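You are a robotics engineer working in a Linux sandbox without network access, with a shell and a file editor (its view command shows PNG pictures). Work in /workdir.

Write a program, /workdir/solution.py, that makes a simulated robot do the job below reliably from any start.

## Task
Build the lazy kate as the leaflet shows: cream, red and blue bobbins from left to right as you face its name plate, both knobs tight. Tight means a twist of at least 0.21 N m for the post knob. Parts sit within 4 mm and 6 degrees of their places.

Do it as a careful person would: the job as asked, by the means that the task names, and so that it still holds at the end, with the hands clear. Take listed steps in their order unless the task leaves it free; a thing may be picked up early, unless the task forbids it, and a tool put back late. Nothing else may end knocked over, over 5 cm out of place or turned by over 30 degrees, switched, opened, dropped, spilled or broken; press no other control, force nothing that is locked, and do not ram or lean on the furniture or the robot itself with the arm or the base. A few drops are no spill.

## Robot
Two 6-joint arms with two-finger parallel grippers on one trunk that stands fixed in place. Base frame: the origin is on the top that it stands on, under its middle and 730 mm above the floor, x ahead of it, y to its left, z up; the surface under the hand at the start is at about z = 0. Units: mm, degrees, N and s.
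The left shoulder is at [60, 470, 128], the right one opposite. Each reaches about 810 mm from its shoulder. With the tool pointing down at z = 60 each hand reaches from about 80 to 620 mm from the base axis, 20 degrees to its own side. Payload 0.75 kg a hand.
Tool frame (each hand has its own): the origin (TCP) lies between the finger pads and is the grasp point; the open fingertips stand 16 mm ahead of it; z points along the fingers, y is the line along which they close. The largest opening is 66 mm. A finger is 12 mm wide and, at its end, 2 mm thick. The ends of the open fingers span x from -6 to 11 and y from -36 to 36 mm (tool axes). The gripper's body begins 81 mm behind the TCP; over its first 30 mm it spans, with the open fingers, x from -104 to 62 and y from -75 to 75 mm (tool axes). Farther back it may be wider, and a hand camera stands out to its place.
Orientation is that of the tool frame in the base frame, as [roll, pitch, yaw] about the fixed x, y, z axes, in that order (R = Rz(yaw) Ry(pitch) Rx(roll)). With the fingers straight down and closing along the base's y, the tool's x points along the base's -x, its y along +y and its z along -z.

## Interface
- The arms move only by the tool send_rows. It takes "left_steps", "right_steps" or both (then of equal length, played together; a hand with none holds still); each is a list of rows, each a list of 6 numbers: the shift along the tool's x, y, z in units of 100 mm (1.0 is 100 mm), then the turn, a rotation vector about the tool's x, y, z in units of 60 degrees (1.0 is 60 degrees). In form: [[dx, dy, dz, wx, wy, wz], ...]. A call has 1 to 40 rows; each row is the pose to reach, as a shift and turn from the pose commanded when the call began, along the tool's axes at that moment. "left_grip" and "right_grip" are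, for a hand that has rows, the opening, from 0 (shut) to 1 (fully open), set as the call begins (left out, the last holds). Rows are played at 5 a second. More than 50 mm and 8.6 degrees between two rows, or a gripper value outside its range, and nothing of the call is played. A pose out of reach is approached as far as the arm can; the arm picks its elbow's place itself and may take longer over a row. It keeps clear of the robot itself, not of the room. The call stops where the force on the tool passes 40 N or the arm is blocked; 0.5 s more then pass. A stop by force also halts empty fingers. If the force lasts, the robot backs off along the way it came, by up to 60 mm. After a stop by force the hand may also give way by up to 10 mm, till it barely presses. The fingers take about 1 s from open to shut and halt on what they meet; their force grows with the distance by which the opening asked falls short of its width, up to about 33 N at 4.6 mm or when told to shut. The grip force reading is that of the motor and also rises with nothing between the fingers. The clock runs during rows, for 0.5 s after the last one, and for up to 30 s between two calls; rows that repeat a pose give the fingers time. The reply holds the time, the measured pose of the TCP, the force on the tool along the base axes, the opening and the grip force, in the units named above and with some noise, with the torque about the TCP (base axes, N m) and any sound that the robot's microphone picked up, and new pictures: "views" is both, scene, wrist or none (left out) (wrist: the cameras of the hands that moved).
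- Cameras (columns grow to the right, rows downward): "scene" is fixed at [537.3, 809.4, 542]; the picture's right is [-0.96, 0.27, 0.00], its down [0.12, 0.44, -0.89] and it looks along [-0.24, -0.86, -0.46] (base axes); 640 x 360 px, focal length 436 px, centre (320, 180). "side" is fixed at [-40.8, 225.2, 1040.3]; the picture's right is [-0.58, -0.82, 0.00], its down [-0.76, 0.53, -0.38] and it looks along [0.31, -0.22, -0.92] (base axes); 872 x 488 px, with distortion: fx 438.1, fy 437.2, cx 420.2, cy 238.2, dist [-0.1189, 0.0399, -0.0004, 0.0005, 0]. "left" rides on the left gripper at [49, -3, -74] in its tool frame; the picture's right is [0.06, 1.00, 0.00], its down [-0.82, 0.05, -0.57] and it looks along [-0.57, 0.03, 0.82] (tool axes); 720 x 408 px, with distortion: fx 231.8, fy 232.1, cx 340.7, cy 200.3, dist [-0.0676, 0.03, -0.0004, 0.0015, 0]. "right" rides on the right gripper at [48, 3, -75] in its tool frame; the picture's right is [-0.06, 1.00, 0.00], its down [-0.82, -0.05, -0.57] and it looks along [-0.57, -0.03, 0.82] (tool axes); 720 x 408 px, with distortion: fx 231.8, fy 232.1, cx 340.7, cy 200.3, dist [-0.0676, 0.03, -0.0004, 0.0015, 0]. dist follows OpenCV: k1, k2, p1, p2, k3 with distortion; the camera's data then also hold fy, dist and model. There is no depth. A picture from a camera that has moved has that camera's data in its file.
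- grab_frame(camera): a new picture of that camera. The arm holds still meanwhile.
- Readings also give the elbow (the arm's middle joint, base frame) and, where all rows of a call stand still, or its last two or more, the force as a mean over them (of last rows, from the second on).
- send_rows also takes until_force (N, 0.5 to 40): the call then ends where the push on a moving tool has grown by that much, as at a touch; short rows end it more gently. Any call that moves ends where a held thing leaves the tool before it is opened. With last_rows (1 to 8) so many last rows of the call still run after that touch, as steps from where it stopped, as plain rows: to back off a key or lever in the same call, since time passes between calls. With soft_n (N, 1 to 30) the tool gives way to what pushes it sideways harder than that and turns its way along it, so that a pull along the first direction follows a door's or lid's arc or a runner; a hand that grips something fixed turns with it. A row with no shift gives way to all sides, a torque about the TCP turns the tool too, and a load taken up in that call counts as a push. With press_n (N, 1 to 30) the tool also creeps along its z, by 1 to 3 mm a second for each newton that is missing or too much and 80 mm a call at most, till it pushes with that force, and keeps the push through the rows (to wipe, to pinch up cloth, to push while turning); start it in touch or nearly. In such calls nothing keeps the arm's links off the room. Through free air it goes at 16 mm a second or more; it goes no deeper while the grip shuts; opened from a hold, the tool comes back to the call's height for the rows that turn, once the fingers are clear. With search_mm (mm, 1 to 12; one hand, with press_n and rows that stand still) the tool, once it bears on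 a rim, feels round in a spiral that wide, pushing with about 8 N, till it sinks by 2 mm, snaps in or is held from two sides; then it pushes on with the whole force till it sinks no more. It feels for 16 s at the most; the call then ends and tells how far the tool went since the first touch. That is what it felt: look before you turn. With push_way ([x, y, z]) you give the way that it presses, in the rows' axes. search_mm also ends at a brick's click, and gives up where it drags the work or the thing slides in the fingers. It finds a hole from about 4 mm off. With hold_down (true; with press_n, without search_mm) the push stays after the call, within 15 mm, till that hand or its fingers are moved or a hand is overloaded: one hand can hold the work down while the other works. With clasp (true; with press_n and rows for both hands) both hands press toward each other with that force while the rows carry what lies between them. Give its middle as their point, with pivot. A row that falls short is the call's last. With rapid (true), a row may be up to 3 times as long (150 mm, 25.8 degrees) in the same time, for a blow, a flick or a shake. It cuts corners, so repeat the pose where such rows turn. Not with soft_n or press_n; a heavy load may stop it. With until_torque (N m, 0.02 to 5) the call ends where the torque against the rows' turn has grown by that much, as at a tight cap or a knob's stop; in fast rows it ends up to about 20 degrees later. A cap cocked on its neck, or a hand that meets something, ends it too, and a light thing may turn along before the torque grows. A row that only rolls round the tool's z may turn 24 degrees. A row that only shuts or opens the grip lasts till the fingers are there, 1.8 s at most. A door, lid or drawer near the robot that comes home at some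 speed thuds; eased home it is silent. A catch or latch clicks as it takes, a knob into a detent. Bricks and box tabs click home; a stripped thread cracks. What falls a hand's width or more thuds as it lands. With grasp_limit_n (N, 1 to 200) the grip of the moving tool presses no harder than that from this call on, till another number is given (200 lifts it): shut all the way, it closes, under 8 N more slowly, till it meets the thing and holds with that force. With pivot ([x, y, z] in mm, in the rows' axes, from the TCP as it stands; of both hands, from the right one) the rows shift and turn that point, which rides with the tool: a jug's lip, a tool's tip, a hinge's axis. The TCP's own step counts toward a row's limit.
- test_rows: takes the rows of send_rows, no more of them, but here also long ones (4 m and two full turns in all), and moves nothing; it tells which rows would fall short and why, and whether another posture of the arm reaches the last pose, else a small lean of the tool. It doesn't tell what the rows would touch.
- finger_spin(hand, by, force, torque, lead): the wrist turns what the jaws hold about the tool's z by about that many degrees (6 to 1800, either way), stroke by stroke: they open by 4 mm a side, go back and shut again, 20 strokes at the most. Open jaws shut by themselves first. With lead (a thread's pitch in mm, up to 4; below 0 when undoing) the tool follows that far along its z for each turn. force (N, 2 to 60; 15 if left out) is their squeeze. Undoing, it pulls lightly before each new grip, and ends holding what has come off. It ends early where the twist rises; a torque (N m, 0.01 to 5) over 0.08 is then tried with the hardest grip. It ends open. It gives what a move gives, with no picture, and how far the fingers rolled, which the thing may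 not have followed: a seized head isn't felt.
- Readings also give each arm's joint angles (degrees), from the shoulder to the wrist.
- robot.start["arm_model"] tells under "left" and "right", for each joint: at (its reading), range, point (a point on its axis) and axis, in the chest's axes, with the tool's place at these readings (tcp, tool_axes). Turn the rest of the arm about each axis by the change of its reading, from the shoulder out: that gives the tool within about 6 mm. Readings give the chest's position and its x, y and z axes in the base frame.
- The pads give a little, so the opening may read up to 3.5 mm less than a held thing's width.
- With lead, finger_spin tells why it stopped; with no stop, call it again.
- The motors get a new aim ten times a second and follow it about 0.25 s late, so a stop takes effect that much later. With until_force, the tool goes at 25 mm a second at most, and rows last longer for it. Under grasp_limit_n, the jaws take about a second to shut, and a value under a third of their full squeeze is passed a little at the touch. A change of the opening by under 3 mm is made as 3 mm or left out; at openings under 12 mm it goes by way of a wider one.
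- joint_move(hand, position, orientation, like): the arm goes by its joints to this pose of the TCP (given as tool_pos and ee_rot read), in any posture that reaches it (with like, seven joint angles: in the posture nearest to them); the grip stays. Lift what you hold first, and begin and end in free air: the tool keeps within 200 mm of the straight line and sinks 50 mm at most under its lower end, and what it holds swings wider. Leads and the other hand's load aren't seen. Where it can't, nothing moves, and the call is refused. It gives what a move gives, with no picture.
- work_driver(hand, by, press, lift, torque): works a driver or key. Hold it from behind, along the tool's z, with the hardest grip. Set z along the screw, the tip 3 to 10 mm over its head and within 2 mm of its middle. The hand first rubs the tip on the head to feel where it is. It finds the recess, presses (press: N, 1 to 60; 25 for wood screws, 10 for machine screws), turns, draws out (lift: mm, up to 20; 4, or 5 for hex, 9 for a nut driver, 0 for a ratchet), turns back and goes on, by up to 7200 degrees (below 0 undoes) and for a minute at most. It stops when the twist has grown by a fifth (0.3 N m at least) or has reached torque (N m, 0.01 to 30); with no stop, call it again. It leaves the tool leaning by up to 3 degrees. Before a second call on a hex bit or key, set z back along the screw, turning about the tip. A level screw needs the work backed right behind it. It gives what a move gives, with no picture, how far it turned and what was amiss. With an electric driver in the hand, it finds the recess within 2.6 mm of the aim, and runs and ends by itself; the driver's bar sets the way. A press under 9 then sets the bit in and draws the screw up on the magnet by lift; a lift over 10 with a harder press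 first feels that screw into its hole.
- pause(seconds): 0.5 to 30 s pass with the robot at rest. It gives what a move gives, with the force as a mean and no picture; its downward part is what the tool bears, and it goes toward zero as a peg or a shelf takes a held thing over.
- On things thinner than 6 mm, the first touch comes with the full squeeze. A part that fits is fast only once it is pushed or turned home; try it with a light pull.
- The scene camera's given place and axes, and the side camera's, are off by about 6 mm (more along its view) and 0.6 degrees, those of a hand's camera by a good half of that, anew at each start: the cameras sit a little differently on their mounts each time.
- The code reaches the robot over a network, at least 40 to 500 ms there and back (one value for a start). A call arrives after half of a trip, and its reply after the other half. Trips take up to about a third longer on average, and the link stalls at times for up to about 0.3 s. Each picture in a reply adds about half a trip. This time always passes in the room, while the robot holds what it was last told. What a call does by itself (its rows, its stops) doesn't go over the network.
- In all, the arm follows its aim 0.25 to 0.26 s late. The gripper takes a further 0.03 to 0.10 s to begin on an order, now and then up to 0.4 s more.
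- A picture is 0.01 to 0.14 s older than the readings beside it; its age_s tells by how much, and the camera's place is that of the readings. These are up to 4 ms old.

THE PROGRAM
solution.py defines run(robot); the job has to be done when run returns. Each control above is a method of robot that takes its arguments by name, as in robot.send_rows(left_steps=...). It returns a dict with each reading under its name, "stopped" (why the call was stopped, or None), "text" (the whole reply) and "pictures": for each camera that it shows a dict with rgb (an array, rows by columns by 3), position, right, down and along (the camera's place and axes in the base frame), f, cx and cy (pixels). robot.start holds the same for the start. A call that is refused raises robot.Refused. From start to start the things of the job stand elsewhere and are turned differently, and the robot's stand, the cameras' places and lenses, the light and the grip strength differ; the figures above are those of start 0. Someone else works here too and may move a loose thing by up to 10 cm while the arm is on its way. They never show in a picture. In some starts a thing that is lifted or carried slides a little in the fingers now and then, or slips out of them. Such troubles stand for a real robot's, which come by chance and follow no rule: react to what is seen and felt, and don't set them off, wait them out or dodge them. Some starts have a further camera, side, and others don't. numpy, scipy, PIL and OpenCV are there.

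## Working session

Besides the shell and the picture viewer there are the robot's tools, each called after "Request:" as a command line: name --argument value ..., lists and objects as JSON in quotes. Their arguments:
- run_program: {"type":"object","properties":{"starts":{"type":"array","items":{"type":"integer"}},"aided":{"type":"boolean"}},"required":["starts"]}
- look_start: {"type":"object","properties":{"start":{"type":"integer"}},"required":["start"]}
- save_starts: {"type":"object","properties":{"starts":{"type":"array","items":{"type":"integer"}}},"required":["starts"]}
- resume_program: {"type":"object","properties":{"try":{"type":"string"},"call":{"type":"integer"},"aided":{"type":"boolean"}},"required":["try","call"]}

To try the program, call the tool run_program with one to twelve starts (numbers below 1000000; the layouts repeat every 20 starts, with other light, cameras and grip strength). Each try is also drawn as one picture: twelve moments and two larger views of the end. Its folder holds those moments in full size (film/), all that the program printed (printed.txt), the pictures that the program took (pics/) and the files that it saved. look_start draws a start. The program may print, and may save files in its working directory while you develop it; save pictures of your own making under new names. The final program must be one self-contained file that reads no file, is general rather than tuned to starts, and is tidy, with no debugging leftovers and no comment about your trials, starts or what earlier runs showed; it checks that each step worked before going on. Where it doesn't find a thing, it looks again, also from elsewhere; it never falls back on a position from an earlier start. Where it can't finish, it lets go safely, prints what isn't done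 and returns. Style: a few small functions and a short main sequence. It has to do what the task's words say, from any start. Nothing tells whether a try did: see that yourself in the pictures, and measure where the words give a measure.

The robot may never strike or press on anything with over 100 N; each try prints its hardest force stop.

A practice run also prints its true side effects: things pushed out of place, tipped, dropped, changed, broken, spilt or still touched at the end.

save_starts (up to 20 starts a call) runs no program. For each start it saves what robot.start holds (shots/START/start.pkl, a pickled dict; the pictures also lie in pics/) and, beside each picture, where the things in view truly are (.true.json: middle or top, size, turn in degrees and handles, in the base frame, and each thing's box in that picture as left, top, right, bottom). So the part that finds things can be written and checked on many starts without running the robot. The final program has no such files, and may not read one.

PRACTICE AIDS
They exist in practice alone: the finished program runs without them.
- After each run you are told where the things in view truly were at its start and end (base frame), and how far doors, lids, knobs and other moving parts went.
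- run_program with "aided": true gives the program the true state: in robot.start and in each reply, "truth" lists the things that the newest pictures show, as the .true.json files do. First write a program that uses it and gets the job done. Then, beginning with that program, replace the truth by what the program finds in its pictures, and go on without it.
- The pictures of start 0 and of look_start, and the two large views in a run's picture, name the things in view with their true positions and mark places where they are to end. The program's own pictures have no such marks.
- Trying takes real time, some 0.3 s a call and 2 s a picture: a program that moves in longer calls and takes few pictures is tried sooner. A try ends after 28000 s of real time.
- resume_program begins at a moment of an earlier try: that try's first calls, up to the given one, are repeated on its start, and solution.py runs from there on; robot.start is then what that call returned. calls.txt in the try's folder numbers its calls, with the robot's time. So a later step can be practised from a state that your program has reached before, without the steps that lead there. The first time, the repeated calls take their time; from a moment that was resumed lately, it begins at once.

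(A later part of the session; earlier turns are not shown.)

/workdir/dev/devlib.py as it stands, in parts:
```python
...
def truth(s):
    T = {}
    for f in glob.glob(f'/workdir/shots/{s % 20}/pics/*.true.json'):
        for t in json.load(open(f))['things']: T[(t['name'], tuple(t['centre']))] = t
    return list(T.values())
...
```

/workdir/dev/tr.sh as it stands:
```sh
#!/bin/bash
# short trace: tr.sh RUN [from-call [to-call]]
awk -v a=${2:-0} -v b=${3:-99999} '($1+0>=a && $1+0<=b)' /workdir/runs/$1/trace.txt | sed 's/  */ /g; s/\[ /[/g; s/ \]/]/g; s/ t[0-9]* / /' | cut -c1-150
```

```bash
cd /workdir/dev; ls ../runs; ls ../runs/011_start40; ./tr.sh 011_start40 | tail -60
```

```text
002_start2
004_start10
004_start2
005_start1
005_start12
005_start13
005_start6
006_start13
006_start2
007_start21
007_start24
007_start25
007_start26
007_start28
007_start29
007_start32
007_start33
007_start34
007_start37
008_start22
008_start30
009_start22
009_start30
010_start22
011_start40
011_start41
011_start46
011_start47
011_start49
011_start53
calls.txt
film
film.png
log.pkl
pics
printed.txt
solution.py
trace.txt
106 grip [0.7 -0.8 -0.9 -0. 0.2 0.1] 6.50
112 watch [158.6 88.9 166.8] -102.87
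113 measure 0.74 1 [1. 3. 1.8 1.1 0.4 -0.1] base [0. -0.1 0.] 0.97
119 measure 0.71 1 [-0.8 -0.7 -0.7 -0.2 0.1 -0.1] base [-0. -0. -0.] 0.97
120 enter [0.2 0.2 3. -0.2 0. 0.1]
121 bottom [0.4 0.6 2.1 -0.1 -0. 0.3] 0.00
125 seated 0.80 [0.2 0.1 -0.8 0.1 -0.2 -0.1]
128 PLAN whorl True left 1.63 [164.7 99.6 11.1]
131 confirm whorl 0.75 78 [0.3 -0. -0.1 -0.6 -0. -0.1]
134 grip [-1.5 0.4 1.6 0.1 0.1 0.1] 34.60
136 TROUBLE the left arm was stopped: stopped in row 5 (left hand): the held thing left the tool; the commanded pose is now the measured one
146 found whorl 0.96 [187.7 90.2 13.1] 1.00
146 PLAN whorl True left 1.79 [187.7 90.2 13.1]
150 confirm whorl 0.75 84 [0.2 0.3 0.3 0.7 -1.1 -0.2]
153 grip [-0.6 0.9 -0.9 0.1 -0. 0.1] 33.30
158 watch [218. -47.7 331.9] 116.43
159 measure 0.71 1 [0.9 -2.2 1.5 0.4 0.7 -0.] base [-0.1 -0.1 0.] 0.87
165 measure 0.70 1 [-0.3 0.2 -1. -0.6 -0. 0.] base [-0.1 -0. -0.] 0.87
166 enter [0.3 0.3 0.4 -0.1 -0.3 0.3]
167 bottom [-0.2 -1.7 0.7 -0.1 -0.1 0.1] 20.00
171 seated 0.43 [1.3 0.9 2.9 0.1 0. -0.]
179 seated 0.27 [0.7 -0.6 3.7 0.2 0.2 -0.]
215 closer whorl 0.00 [561.6 -139.5 5.] 1.00
215 closer whorl 0.00 [557.3 182.6 5.] 1.00
215 closer whorl 0.00 [559.1 113. 5.] 1.00
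215 TROUBLE a whorl is nowhere to be seen
251 closer whorl 0.00 [561.4 -144.7 5.] 1.00
251 closer whorl 0.00 [560.9 180.2 5.] 1.00
251 closer whorl 0.00 [577.2 101.4 5.] 1.00
251 TROUBLE a whorl is nowhere to be seen
287 closer whorl 0.00 [577.6 108.5 5.] 1.00
287 closer whorl 0.00 [561.8 -142. 5.] 1.00
287 TROUBLE a whorl is nowhere to be seen
327 closer whorl 0.02 [558.1 99.8 5.] 1.00
327 TROUBLE a whorl is nowhere to be seen
363 closer whorl 0.00 [559.4 180.3 5.] 1.00
363 closer whorl 0.00 [561.4 -141.9 5.] 1.00
363 closer whorl 0.00 [579.5 141.2 5.] 1.00
363 TROUBLE a whorl is nowhere to be seen
399 closer whorl 0.00 [578.9 102.2 5.] 1.00
399 closer whorl 0.00 [561.5 -142.9 5.] 1.00
399 closer whorl 0.00 [558.9 178.7 5.] 1.00
399 TROUBLE a whorl is nowhere to be seen
435 closer whorl 0.00 [577.4 101.6 5.] 1.00
435 closer whorl 0.00 [561.2 -143.7 5.] 1.00
435 TROUBLE a whorl is nowhere to be seen
471 closer whorl 0.00 [578.5 107.5 5.] 1.00
471 closer whorl 0.00 [562.1 -140.9 5.] 1.00
471 TROUBLE a whorl is nowhere to be seen
Traceback (most recent call last):
 File "solution.py", line 1523, in run
 try: main(robot)
 ~~~~^^^^^^^
 File "solution.py", line 1540, in main
 fit(bench, name, y)
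 ~~~^^^^^^^^^^^^^^^^
 File "solution.py", line 1498, in fit
 raise Trouble('the %s could not be fitted' % name)
<run_path>.Trouble: the whorl could not be fitted
```

```bash
cd /workdir/dev; ./tr.sh 011_start41 | tail -45; cat devlib.py
```

```text
251 seated 0.37 [3.9 -3.2 0.3 -1. 0. -0.1]
292 closer cream bobbin 0.26 [520.6 -39.6 27.6] 0.01
297 closer cream bobbin 0.09 [523.7 53.5 27.6] 0.00
297 TROUBLE a cream bobbin is nowhere to be seen
309 closer cream bobbin 0.28 [522.1 -53.3 26.5] -0.00
314 closer cream bobbin 0.20 [524.3 143.9 28.1] -0.02
319 closer cream bobbin 0.01 [354.5 463.4 27.7] -0.03
360 closer cream bobbin 0.10 [523.5 59.8 27.4] -0.01
360 TROUBLE a cream bobbin is nowhere to be seen
408 closer cream bobbin 0.25 [520.3 -43.7 28.3] 0.00
413 closer cream bobbin 0.13 [523. 55.7 27.8] -0.04
413 TROUBLE a cream bobbin is nowhere to be seen
461 closer cream bobbin 0.09 [523.4 64.3 28.1] -0.01
461 TROUBLE a cream bobbin is nowhere to be seen
473 closer cream bobbin 0.14 [523. 65.5 28.3] -0.03
478 closer cream bobbin 0.27 [520.4 -36.7 28.1] 0.01
519 closer cream bobbin 0.11 [523. 61.1 28.3] 0.03
524 closer cream bobbin 0.25 [520. -48.8 28.4] 0.01
524 TROUBLE a cream bobbin is nowhere to be seen
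536 closer cream bobbin 0.11 [153.7 401.3 25.8] 0.07
573 TROUBLE a cream bobbin is nowhere to be seen
585 closer cream bobbin 0.14 [524.1 62.3 27.2] -0.02
590 closer cream bobbin 0.25 [520.4 -36.6 27.9] 0.03
631 closer cream bobbin 0.27 [520.6 -36.9 27.9] 0.02
636 closer cream bobbin 0.12 [522.9 65.5 28.] 0.02
636 TROUBLE a cream bobbin is nowhere to be seen
648 closer cream bobbin 0.26 [521.9 -49.7 26.6] 0.01
689 closer cream bobbin 0.23 [520.4 -37.7 27.8] 0.05
689 TROUBLE a cream bobbin is nowhere to be seen
701 closer cream bobbin 0.13 [523.2 64.5 28.5] 0.02
706 closer cream bobbin 0.00 [395.1 -425.7 27.8] 0.01
711 closer cream bobbin 0.24 [520.4 -35.5 28.] 0.04
752 closer cream bobbin 0.10 [523.8 61.9 27.7] 0.00
752 TROUBLE a cream bobbin is nowhere to be seen
Traceback (most recent call last):
 File "solution.py", line 1523, in run
 try: main(robot)
 ~~~~^^^^^^^
 File "solution.py", line 1540, in main
 fit(bench, name, y)
 ~~~^^^^^^^^^^^^^^^^
 File "solution.py", line 1498, in fit
 raise Trouble('the %s could not be fitted' % name)
<run_path>.Trouble: the cream bobbin could not be fitted

import glob, pickle, json, numpy as np, cv2, sys
np.set_printoptions(precision=2, suppress=True, linewidth=200)
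from util import *
def source(upto=99): return ''.join(open(f).read() for f in sorted(glob.glob('/workdir/dev/src/*.py')) if int(f.split('/')[-1][:2]) <= upto)
def truth(s):
    T = {}
    for f in glob.glob(f'/workdir/shots/{s % 20}/pics/*.true.json'):
        for t in json.load(open(f))['things']: T[(t['name'], tuple(t['centre']))] = t
    return list(T.values())
class Fake:
    def __init__(s, start): s.start = start
def draw(view, things, scale=1, blockers=None, extra=()):
    im = cv2.resize(view.rgb, None, fx=scale, fy=scale, interpolation=cv2.INTER_CUBIC)
    def dots(P, col):
        for u in view.project(P):
            x, y = ((u + .5) * scale - .5).round().astype(int); im[max(y, 0):y + 1 + (scale > 1), max(x, 0):x + 2] = col
    for b in things:
        rows = view.outline(b, things if blockers is None else blockers)
        dots(b.edges[rows, :3] @ b.T[:3, :3].T + b.T[:3, 3], (255, 0, 255))
    for sol, T in extra:
        P = sol.edges[:, :3] @ T[:3, :3].T + T[:3, 3]; dots(P[view.frames(P)], (0, 255, 255))
    return im
def replay_views(run, G):
    """All views of a dev run, with the calibration noted in it; each has .call and .other (the other arm's q, opening)."""
    L = load(run); robot = Fake(L[0][2]); arms = [G['Arm'](robot, s) for s in ('left', 'right')]
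    nt = [r['note'] for n, kw, r in L if 'errors' in r.get('note', {})][0]
    for a, e, g in zip(arms, nt['errors'], nt['greens']): a.error, a.green = e, g
    board, base = G['make_board'](), G['make_base'](); board.T, base.T = nt['board'], nt['base']
    V = {}
    for i, (n, kw, r) in enumerate(L):
        if 'left_ee_rot' in r:
            for a in arms: a.read(r)
        for a, b in (arms, arms[::-1]):
            p = (r.get('pictures') or {}).get(a.side)
            if p and 'file' in p:
                v = G['View'](a, dict(p, rgb=rgb(p))); v.call = i; v.other = (b, b.q, b.opening); V[i] = v
    return L, arms, board, base, V
def crop(v, im, P, w, h, scale):
    c = ((v.project(np.array(P, float)) + .5) * scale).astype(int); x = int(np.clip(c[0] - w // 2, 0, im.shape[1] - w)); y = int(np.clip(c[1] - h // 2, 0, im.shape[0] - h))
    return im[y:y + h, x:x + w]
```

```bash
cd /workdir/dev; export OMP_NUM_THREADS=1; python3 rp.py 011_start40 168-179; ./tr.sh 011_start41 0 251 | tail -48
```

```text
142 watch [250.2 293.7 296.5] -87.33
143 measure 0.76 1 [0.2 -0. 1. 0.1 0.3 0.1] base [-0.3 0.1 0.2] 0.95
148 measure 0.74 1 [0.5 0. -0.3 0.3 0.4 0.1] base [-0. 0.2 -0.1] 0.97
154 measure 0.74 1 [-0.1 -0.3 0.1 0.1 -0.1 0.1] base [-0. 0. -0.] 0.96
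155 enter [-1. 0.5 0.7 -0.1 0. 0.1]
156 bottom [-1.2 0.7 5.8 0.6 -0. 0.3] 6.00
160 seated 0.78 [-0.7 0.6 -0.6 -0.3 -0.7 -0.]
163 PLAN whorl True right 2.05 [396.4 -418.2 13.8]
165 confirm whorl 0.76 83 [0.2 0. -0.1 0.4 0.1 0.1]
168 grip [0.3 -0.2 -0.5 -0.2 0.3 -0.1] 34.90
173 watch [247.5 220.1 297.2] -71.87
174 measure 0.70 1 [0.3 0.3 1. 0.3 0.7 0.] base [-0. 0.2 -0.] 0.95
178 measure 0.70 1 [-0.3 -0.6 -0.5 0.1 0. 0.] base [0.1 -0. -0.] 0.94
184 measure 0.69 1 [-0. 0.1 0.1 0.1 0.3 0.] base [0. -0. 0.] 0.95
185 enter [0.4 -0.2 -3.5 -0.4 0.2 0.2]
186 bottom [0. -1.2 1.6 0. 0.3 0.] 20.00
190 seated 0.71 [-0.2 -0.4 -1. -0.4 -0.2 -0.]
193 PLAN whorl True right 1.97 [251.3 -313.7 13.3]
195 confirm whorl 0.82 54 [0.4 0.2 -0.2 1.1 -1.5 -0.6]
198 grip [0. -0.4 -0.4 -0.2 0.1 0.1] 34.60
203 watch [174.2 64.8 345.7] -116.21
204 measure 0.74 1 [-0.5 0.2 1.9 -1.2 0.5 0.] base [0.2 -0.1 -0.] 0.97
208 measure 0.76 1 [0. -0.7 -0.5 -0.4 -0.1 -0.1] base [0.1 -0.2 -0.] 0.97
209 enter [-0.2 -0.2 0.5 0.2 0.3 0.]
210 bottom [1.5 -0.4 1.2 0.2 0.1 -0.4] 20.00
214 seated 0.48 [-1.4 -0.6 4.1 -0.2 0. 0.]
221 seated 0.77 [-1.6 -2.4 -0.6 0.4 -0.4 -0.1]
221 PLAN cream bobbin True left 0.69 [295.2 340.4 54.7]
223 confirm cream bobbin 0.77 197 [-0. 0.7 0.6 -0.1 -0.6 -1.]
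226 grip [-0.1 1.3 -0.3 0.1 0.3 -0.] 53.40
231 watch [203.3 -91.2 287.8] 103.73
232 measure 0.48 10 [0.8 -0.2 0.1 0.4 -0.2 -1.3] base [0.4 -0.1 0.1] 0.98
236 measure 0.53 10 [-0.7 0.3 0.5 -0.2 0.2 -1.] base [-0.2 0.3 -0.] 0.98
237 enter [-0.2 0.5 1. -0.4 0.1 0.3]
238 bottom [-0.5 -0.8 3.5 -0.2 -0. 0.1] 0.00
242 seated 0.64 [3.1 -2.9 0.8 -0.7 -0.3 0.]
251 seated 0.37 [3.9 -3.2 0.3 -1. 0. -0.1]
Traceback (most recent call last):
 File "solution.py", line 1523, in run
 try: main(robot)
 ~~~~^^^^^^^
 File "solution.py", line 1540, in main
 fit(bench, name, y)
 ~~~^^^^^^^^^^^^^^^^
 File "solution.py", line 1498, in fit
 raise Trouble('the %s could not be fitted' % name)
<run_path>.Trouble: the cream bobbin could not be fitted
```

View /tmp/a.png

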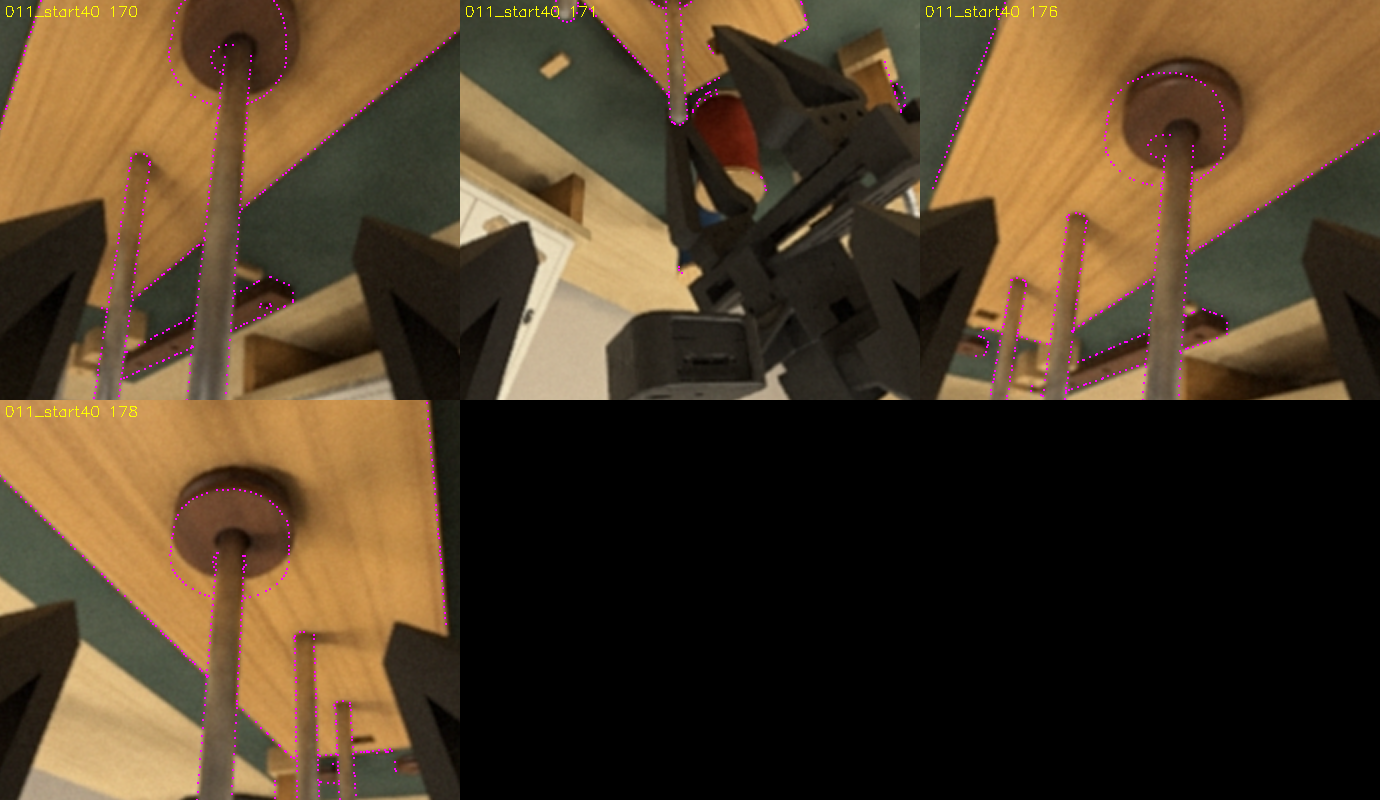

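```bash
cd /workdir/dev; export OMP_NUM_THREADS=1; python3 rp.py 011_start41 232-251; cat ../runs/011_start41/printed.txt | head -30; ./tr.sh 011_start47 300 420
```

```text
    fit(bench, name, y)
    ~~~^^^^^^^^^^^^^^^^
  File "solution.py", line 1498, in fit
    raise Trouble('the %s could not be fitted' % name)
<run_path>.Trouble: the cream bobbin could not be fitted

302 watch [156. -120.8 289.] 117.94
303 measure 0.59 10 [0.1 0.8 -1. 0.4 0.5 0.3] base [0. -0.2 -0.] 0.97
309 measure 0.57 10 [-0.2 0.3 1.7 -0.1 -0.3 -0.] base [0. 0. -0.] 0.96
315 measure 0.59 10 [0. -0.3 0.1 -0. -0.1 0.] base [0.1 -0. -0.] 0.97
316 enter [0.4 -0.2 -1.5 0.2 0.3 0.2]
317 bottom [1.4 -0.7 4.1 -0.1 -0. 0.4] -0.00
321 seated 0.57 [0.4 -0.9 -0.1 -0.3 -0.5 -0.2]
325 PLAN blue bobbin True left 1.45 [397.2 383.8 56.6]
327 confirm blue bobbin 0.80 196 [-0.1 -0.3 -1.4 0.1 -0.2 1.1]
331 grip [0.6 0.1 -0.2 -0. -0. 0.2] 54.00
338 watch [127.9 -153.1 291.5] 87.87
339 measure 0.47 10 [0.3 -0.8 -2.9 0.4 0.4 0.9] base [0.3 -0.1 -0.] 0.97
345 measure 0.47 10 [0.2 1.6 1.9 -0.8 -1. 0.5] base [-0. -0.1 0.] 0.97
351 measure 0.50 10 [-0.2 0.1 0.6 -0. -0.1 0.3] base [-0. -0.4 0.] 0.92
352 enter [-0.1 -0.6 9. -0.7 -0.6 -0.1]
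360 watch [252.4 -252.4 292.9] 134.96
361 measure 0.49 10 [0.1 -1.4 -1.9 0.8 0.9 0.6] base [-0.4 0. -0.] 0.96
367 measure 0.53 10 [-0.7 1.6 2.2 -0.8 -0.7 0.6] base [0.1 -0.2 -0.] 0.97
373 measure 0.53 10 [-0.1 0.3 -0.2 -0.1 -0.1 0.2] base [0. 0.1 0.] 0.95
379 measure 0.53 10 [0.1 -0.4 0.5 0.1 -0. 0.3] base [-0. -0.3 -0.] 0.95
380 enter [0.2 -2.3 9.6 -1.2 -0.3 -0.1]
387 watch [107.8 -102.5 291.3] 76.94
388 measure 0.47 10 [0.9 -0.8 -0.8 0.2 0. 0.1] base [-0. 0.2 0.1] 0.93
393 measure 0.46 10 [-0.1 0.5 -0.2 0.1 -0.2 -0.2] base [0. 0.2 0.] 0.92
394 enter [0.5 0.7 0.6 -0.2 -0.2 0.1]
395 bottom [1.1 0.3 4.7 -0.4 -0.1 -0.] 15.00
399 seated 0.69 [-3.9 -1. -0.1 -0.4 -1.1 0.1]
408 seated 0.39 [-4.1 -1.6 -1.9 0.1 -0.2 -0.2]
```

View /tmp/a.png

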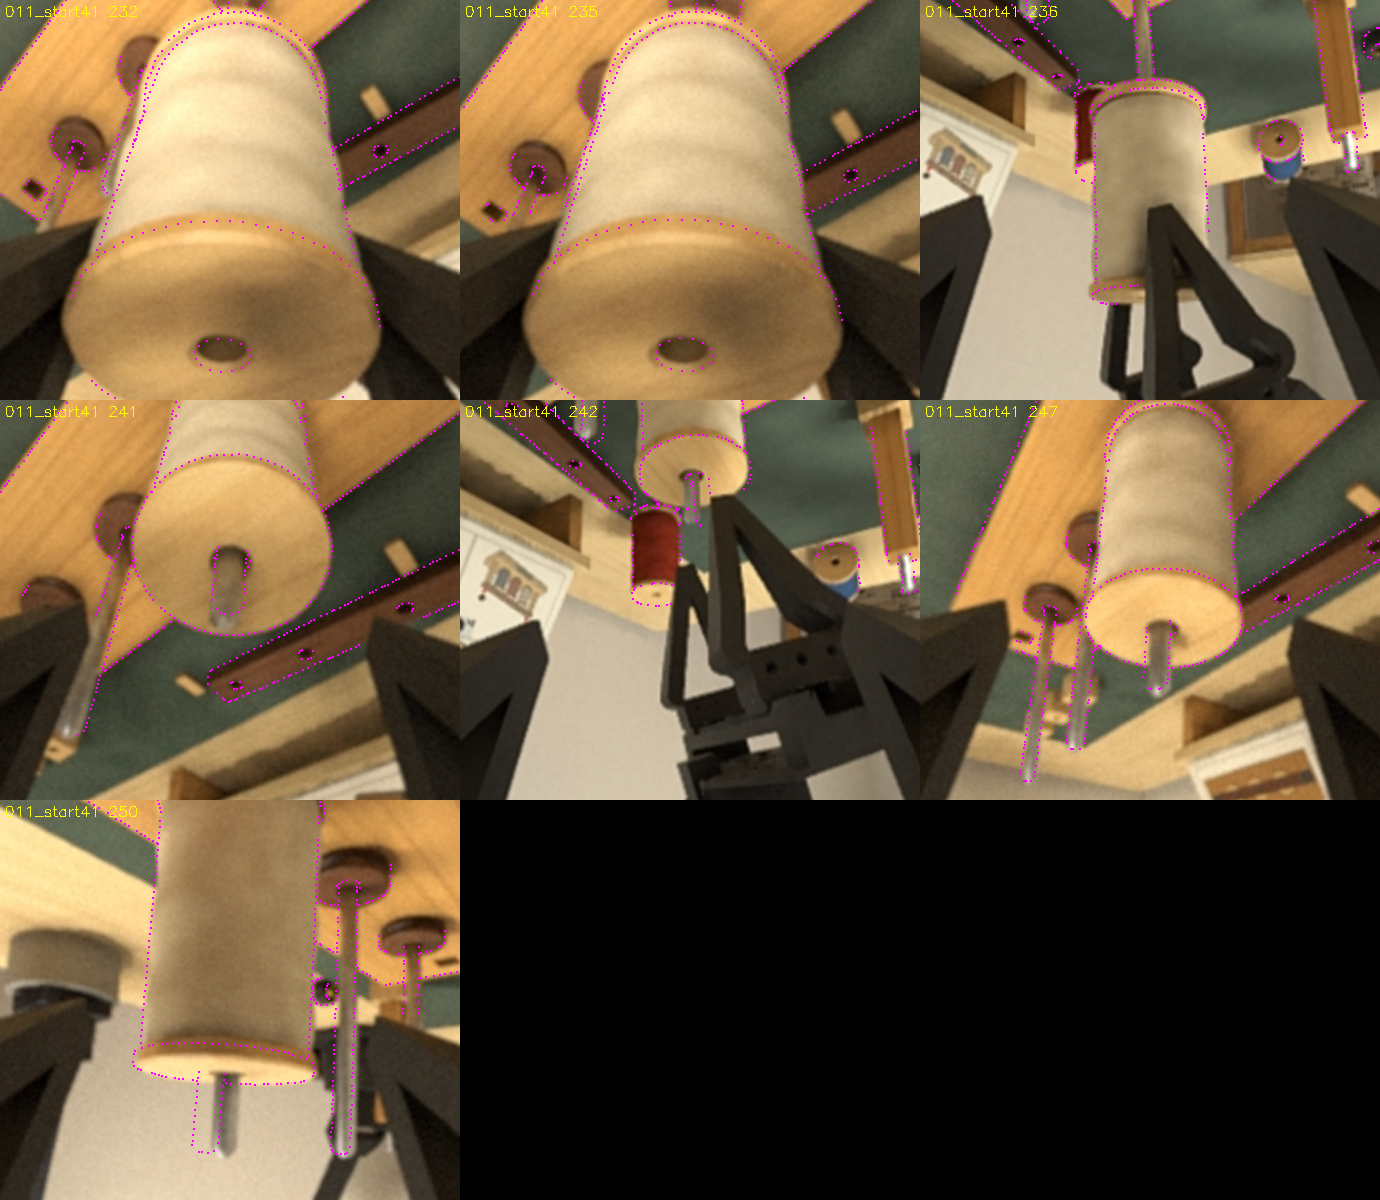

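```bash
cd /workdir/dev; export OMP_NUM_THREADS=1; python3 rp.py 011_start47 338 339 350 351 378 379 387 392 393
```

```text
(no output)
```

View /tmp/a.png

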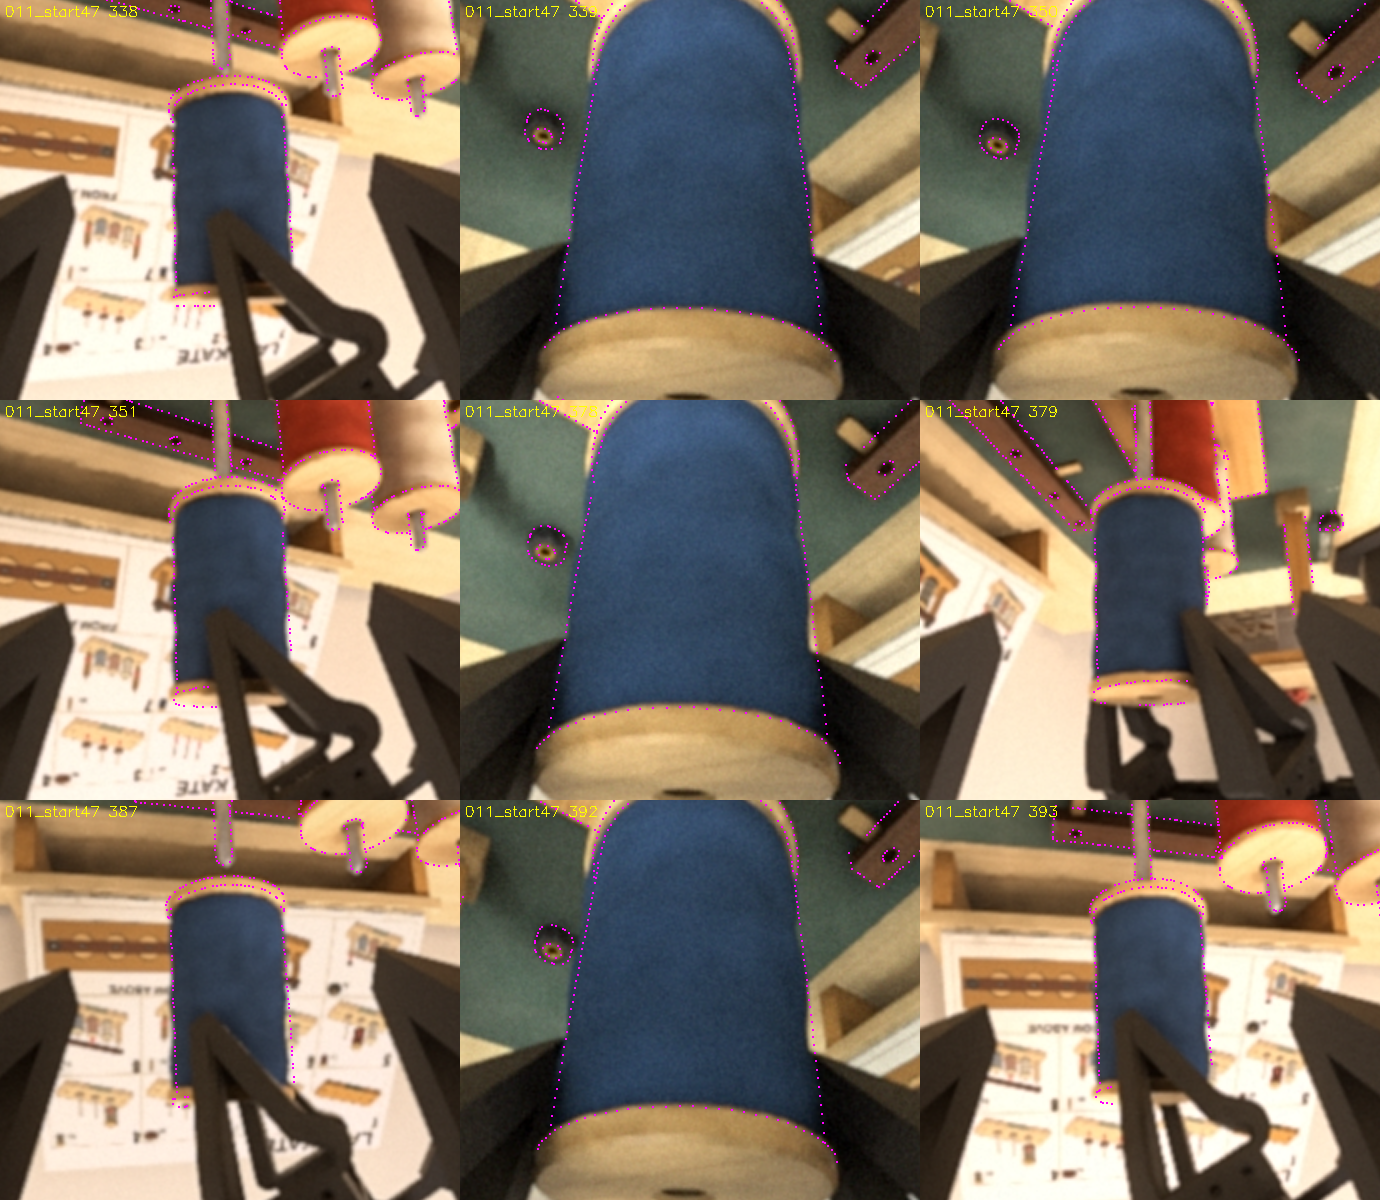

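```bash
cd /workdir/dev; export OMP_NUM_THREADS=1; ls -l --time-style=full-iso ../runs/011_*/solution.py ../runs/011_*/trace.txt ../runs/010*/trace.txt ../runs/009*/trace.txt | awk '{print $7,$9}'; ./tr.sh 011_start46 | head -40; ./tr.sh 011_start53 | head -30; python3 rp.py 011_start46 39-70 f
```

```text
06:50:31.391078593 ../runs/009_start22/trace.txt
06:22:27.922850763 ../runs/009_start30/trace.txt
07:18:10.519840234 ../runs/010_start22/trace.txt
07:25:01.275684867 ../runs/011_start40/solution.py
07:43:30.995045925 ../runs/011_start40/trace.txt
07:25:00.233967154 ../runs/011_start41/solution.py
07:54:19.555631744 ../runs/011_start41/trace.txt
07:25:18.255892749 ../runs/011_start46/solution.py
07:30:02.477576992 ../runs/011_start46/trace.txt
07:25:01.611481757 ../runs/011_start47/solution.py
07:57:39.280645273 ../runs/011_start47/trace.txt
07:25:19.225370374 ../runs/011_start49/solution.py
08:02:12.879814401 ../runs/011_start49/trace.txt
07:25:00.552384949 ../runs/011_start53/solution.py
07:29:22.666920909 ../runs/011_start53/trace.txt
36 found post 0.75 [229.1 299.5 90.3] 1.00
36 found post 0.82 [228.6 -161.1 90.4] 1.00
36 found rod 0.72 [398.7 -156.6 85.9] 1.00
36 found rod 0.77 [398.8 -216.7 85.9] 1.00
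36 found rod 0.73 [398.7 -276.6 85.8] 1.00
36 found red bobbin 0.68 [450.1 318.5 55.9] 1.00
36 found blue bobbin 0.52 [368.8 485.6 54.3] 1.00
36 found cream bobbin 0.74 [333. 383.3 54.2] 1.00
36 found rail 0.47 [494.7 -72.9 21.] 0.04
36 found whorl 0.88 [322.6 -360.5 13.5] 1.00
36 found whorl 0.85 [169.6 9.1 12.] 0.89
36 found whorl 0.78 [458.1 -276.7 13.2] 1.00
36 found knob 0.73 [349.7 -229.1 17.4] 1.00
36 found knob 0.61 [199.9 357.8 16.7] 1.00
39 confirm rail 0.46 285 [0.6 0.4 0.4 0. -3.6 0.]
41 press [-0.3 -0. -4.6 -0.3 0.3 -0.1] 37 0
42 pulled [-1.6 -1.7 -8.4 -0.5 0.3 0.2]
53 found rail 0.84 [509.8 -73.6 13.6] 0.77
56 confirm rail 0.94 343 [-0.1 0.1 0.1 0. -0.2 0.]
58 press [0.9 0.2 -2.1 0.1 -0.1 -0.1] 37 0
59 pulled [-0.2 -1.6 -6.7 -0. 0. -0.1]
77 closer rail 0.61 [522. -73.9 13.] 0.01
77 found rail 0.42 [522. -73.9 13.] 0.01
Traceback (most recent call last):
 File "solution.py", line 1523, in run
 try: main(robot)
 ~~~~^^^^^^^
 File "solution.py", line 1538, in main
 take_stock(bench)
 ~~~~~~~~~~^^^^^^^
 File "solution.py", line 1436, in take_stock
 draw_nearer(bench, rail)
 ~~~~~~~~~~~^^^^^^^^^^^^^
 File "solution.py", line 1258, in draw_nearer
 raise Trouble('no hand gets at the rail')
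<run_path>.Trouble: no hand gets at the rail

36 found post 0.76 [222.5 249.8 90.5] 1.00
36 found post 0.82 [223.2 -210.7 90.3] 1.00
36 found rod 0.74 [393.9 -205.8 85.7] 1.00
36 found rod 0.73 [393.6 -265.7 85.8] 1.00
36 found rod 0.74 [393.9 -325.7 85.8] 1.00
36 found red bobbin 0.66 [412.7 213.8 55.] 1.00
36 found blue bobbin 0.59 [455.3 334.2 56.9] 1.00
36 found cream bobbin 0.58 [325. 305.3 54.5] 1.00
36 found rail 0.94 [414.6 -13. 20.6] 1.00
36 found whorl 0.93 [179.7 -19.3 13.4] 1.00
36 found whorl 0.84 [492. -330.4 13.7] 1.00
36 found whorl 0.84 [488.8 -67.1 13.4] 1.00
36 found knob 0.80 [279.2 417.1 17.9] 1.00
Traceback (most recent call last):
 File "solution.py", line 1523, in run
 try: main(robot)
 ~~~~^^^^^^^
 File "solution.py", line 1538, in main
 take_stock(bench)
 ~~~~~~~~~~^^^^^^^
 File "solution.py", line 1433, in take_stock
 bench.search(part)
 ~~~~~~~~~~~~^^^^^^
 File "solution.py", line 1029, in search
 raise Trouble('a %s is nowhere to be seen' % part.name)
<run_path>.Trouble: a knob is nowhere to be seen
```

View /tmp/a.png

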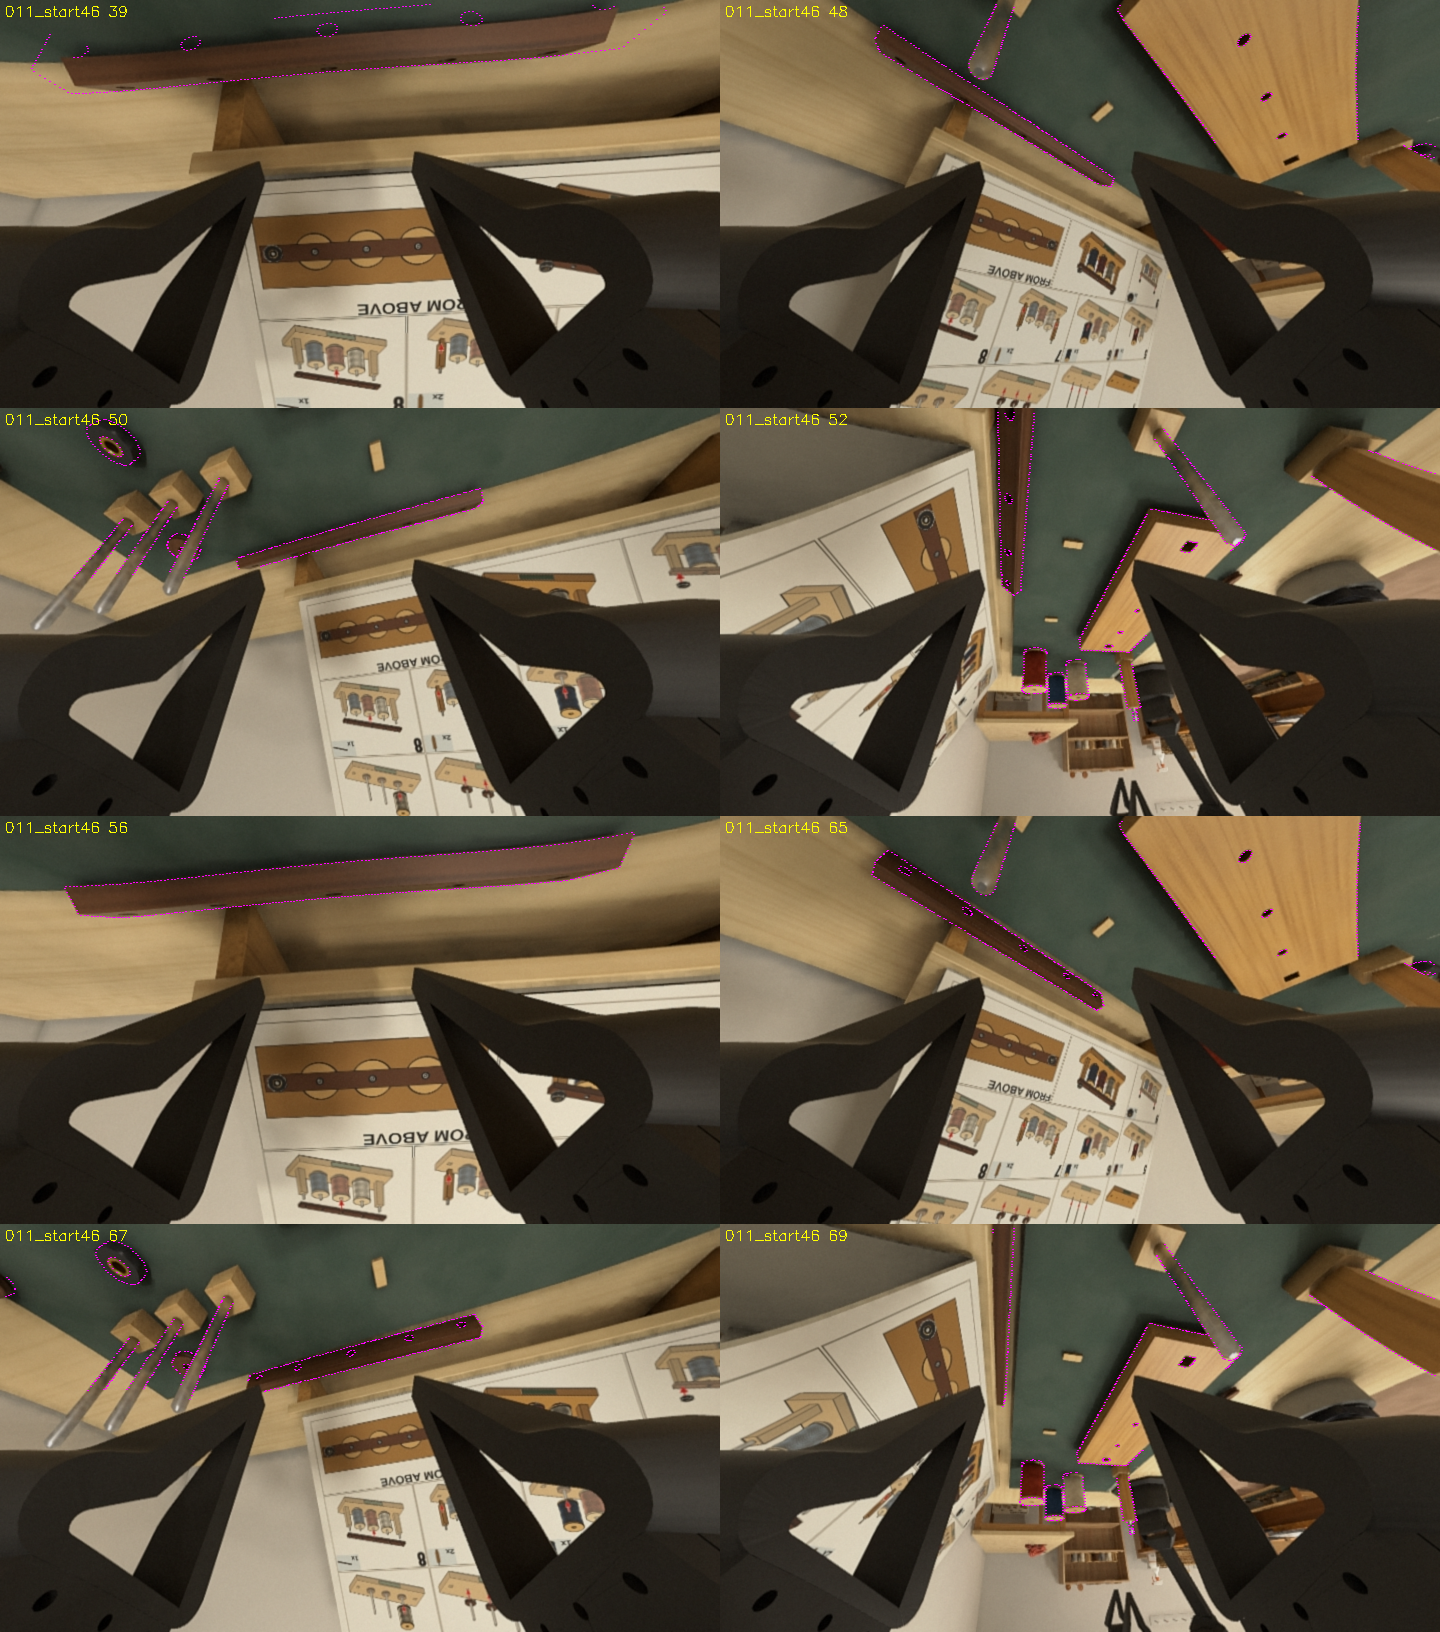

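```bash
cd /workdir/dev; export OMP_NUM_THREADS=1; cat p1.py; python3 - <<'E'
from devlib import *
for s in range(20):
    T = truth(s); yb=[t for t in T if 'board' in t['name']][0]['centre'][1]
    print(s, 'yb',yb, [(t['name'][:4], np.round(t['centre']).astype(int).tolist(), {k:v for k,v in t.items() if k not in ('name','centre','box','size')}) for t in T if 'rail' in t['name']])
print(truth(6)[0])
E
```

```text
from devlib import *
import time
exec(source(99))
def say(*a): pass
START = pickle.load(open('/workdir/shots/0/start.pkl', 'rb'))
def world(s):
    st = pickle.load(open(f'/workdir/shots/{s % 20}/start.pkl', 'rb'))
    b = Bench(Fake(st)); T = truth(s)
    for a in b.arms: a.q = posture(a, *PARKED)
    b.board.T = b.easel.T = pose((335, [t for t in T if 'kit board' in t['name']][0]['centre'][1], 0)); b.base.T = b.board.T @ BASE_ON_BOARD
    for t in T:
        n = t['name'].split(); c = np.array(t['centre'], float)
        if n[-1] in ('base', 'board'): continue
        p = Bobbin(n[0]) if n[-1] == 'bobbin' else dict(rod=Rod, whorl=Whorl, post=Post, rail=Rail, knob=Knob)[n[-1]]()
        R = np.eye(3); tilt = t['tilt']
        if n[-1] == 'rail':
            R = turn(Z * (t['yaw'] + 90))
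            if tilt > 30: R = turn(Y * tilt) @ R
            elif tilt > 5: R = turn(Y * tilt * np.sign(c[0] - 430)) @ R
        elif n[-1] == 'post': c[2] = 90.5
        elif tilt >= 90: R = turn(Z * t['yaw']) @ turn(Y * tilt)
        elif tilt:
            out = -X if c[0] < 180 else Y * np.sign(c[1]); R = turn(np.cross(Z, out) * tilt)
        p.T = pose(c, R); b.parts.append(p)
    return b
def steps(b):
    def of(n): return sorted([p for p in b.parts if p.name == n], key=lambda p: -p.T[1, 3])
    L = list(zip(of('rod'), ROD_HOLES)) + list(zip(of('whorl'), ROD_HOLES)) + [(of(c + ' bobbin')[0], y) for c, y in zip(('cream', 'red', 'blue'), ROD_HOLES)]
    L += list(zip(of('post'), POST_HOLES)) + [(of('rail')[0], 0)] + list(zip(of('knob'), POST_HOLES))
    return [(p, b.base.T @ pose((0, y, p.seat))) for p, y in L]
def show(pl, seat=None):
    def d(T): z = T[:3, 2]; return 'h%.0f t%.0f' % (np.degrees(np.arctan2(-T[0, 1], T[1, 1])), np.degrees(np.arccos(-z[2])))
    return '%s c%.1f (%s o%.0f c%.1f)->(%s o%.0f c%.1f z%.0f)' % (pl.arm.side[0], pl.cost, d(pl.take.T @ pl.grasp), pl.take.opening, pl.take.cost, d(pl.leave.T @ pl.grasp), pl.leave.opening, pl.leave.cost, pl.leave.T[2, 3] - (seat[2, 3] if seat is not None else 0))
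if __name__ == '__main__':
  lim = float(sys.argv[1])
  for s in map(int, sys.argv[2:]):
    b = world(s); t0 = time.time()
    for p, seat in steps(b):
        for k in range(3):
            t = time.time(); pl = fitting_plan(b, p, seat)
            if pl:
                if pl.cost > lim or k: print(s, p.name, p.T[:3, 3].round(), show(pl, seat), '%.1fs' % (time.time() - t))
                break
            pl = staging_plan(b, p, seat)
            print(s, p.name, p.T[:3, 3].round(), 'STAGE', pl and (show(pl), pl.leave.T[:3, 3].round(), pl.leave.T[2, 2].round(1)), '%.1fs' % (time.time() - t))
            if not pl: break
            p.T = pl.leave.T
        p.T = seat
    print(s, 'total %.0fs' % (time.time() - t0))
0 yb 20.0 [('top ', [455, -220, 16], {'yaw': -94.0, 'tilt': 0, 'foot_top_z': [9.0, 23.0]})]
1 yb 20.0 [('top ', [459, 96, 16], {'yaw': 84.0, 'tilt': 0, 'foot_top_z': [9.0, 23.0]})]
2 yb 20.0 [('top ', [430, 20, 22], {'yaw': -90.0, 'tilt': 0, 'foot_top_z': [15.0, 29.0]})]
3 yb 20.0 [('top ', [463, 29, 19], {'yaw': -112.0, 'tilt': 2, 'foot_top_z': [9.0, 30.0]})]
4 yb 20.0 [('top ', [491, 249, 16], {'yaw': -89.0, 'tilt': 0, 'foot_top_z': [9.0, 23.0]})]
5 yb 70.0 [('top ', [430, 70, 22], {'yaw': -90.0, 'tilt': 0, 'foot_top_z': [15.0, 29.0]})]
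6 yb 70.0 [('top ', [506, -72, 14], {'yaw': -90.0, 'tilt': 38, 'foot_top_z': [0.0, 27.0]})]
7 yb 20.0 [('top ', [489, 54, 16], {'yaw': -95.0, 'tilt': 0, 'foot_top_z': [9.0, 23.0]})]
8 yb 20.0 [('top ', [409, 23, 20], {'yaw': 93.0, 'tilt': 12, 'foot_top_z': [9.0, 31.0]})]
9 yb 20.0 [('top ', [464, -9, 19], {'yaw': -99.0, 'tilt': 15, 'foot_top_z': [9.0, 29.0]})]
10 yb 20.0 [('top ', [430, 20, 22], {'yaw': -90.0, 'tilt': 0, 'foot_top_z': [15.0, 29.0]})]
11 yb 70.0 [('top ', [438, 99, 22], {'yaw': -89.0, 'tilt': 0, 'foot_top_z': [15.0, 29.0]})]
12 yb -80.0 [('top ', [467, -222, 16], {'yaw': 82.0, 'tilt': 0, 'foot_top_z': [9.0, 23.0]})]
13 yb 20.0 [('top ', [416, -13, 20], {'yaw': 98.0, 'tilt': 2, 'foot_top_z': [9.0, 32.0]})]
14 yb 20.0 [('top ', [419, 7, 22], {'yaw': -100.0, 'tilt': 10, 'foot_top_z': [9.0, 34.0]})]
15 yb 20.0 [('top ', [428, -36, 22], {'yaw': -96.0, 'tilt': 0, 'foot_top_z': [15.0, 29.0]})]
16 yb 70.0 [('top ', [430, 70, 22], {'yaw': -90.0, 'tilt': 0, 'foot_top_z': [15.0, 29.0]})]
17 yb 20.0 [('top ', [486, 115, 16], {'yaw': 89.0, 'tilt': 0, 'foot_top_z': [9.0, 23.0]})]
18 yb 20.0 [('top ', [430, 20, 22], {'yaw': -90.0, 'tilt': 0, 'foot_top_z': [15.0, 29.0]})]
19 yb 20.0 [('top ', [439, 95, 22], {'yaw': -85.0, 'tilt': 2, 'foot_top_z': [9.0, 34.0]})]
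{'name': 'steel rod', 'centre': [395.0, -155.0, 86.0], 'size': [8.0, 8.0, 154.0], 'yaw': -90.0, 'tilt': 0, 'foot_top_z': [9.0, 163.0], 'box': [2, 137, 123, 182]}
```

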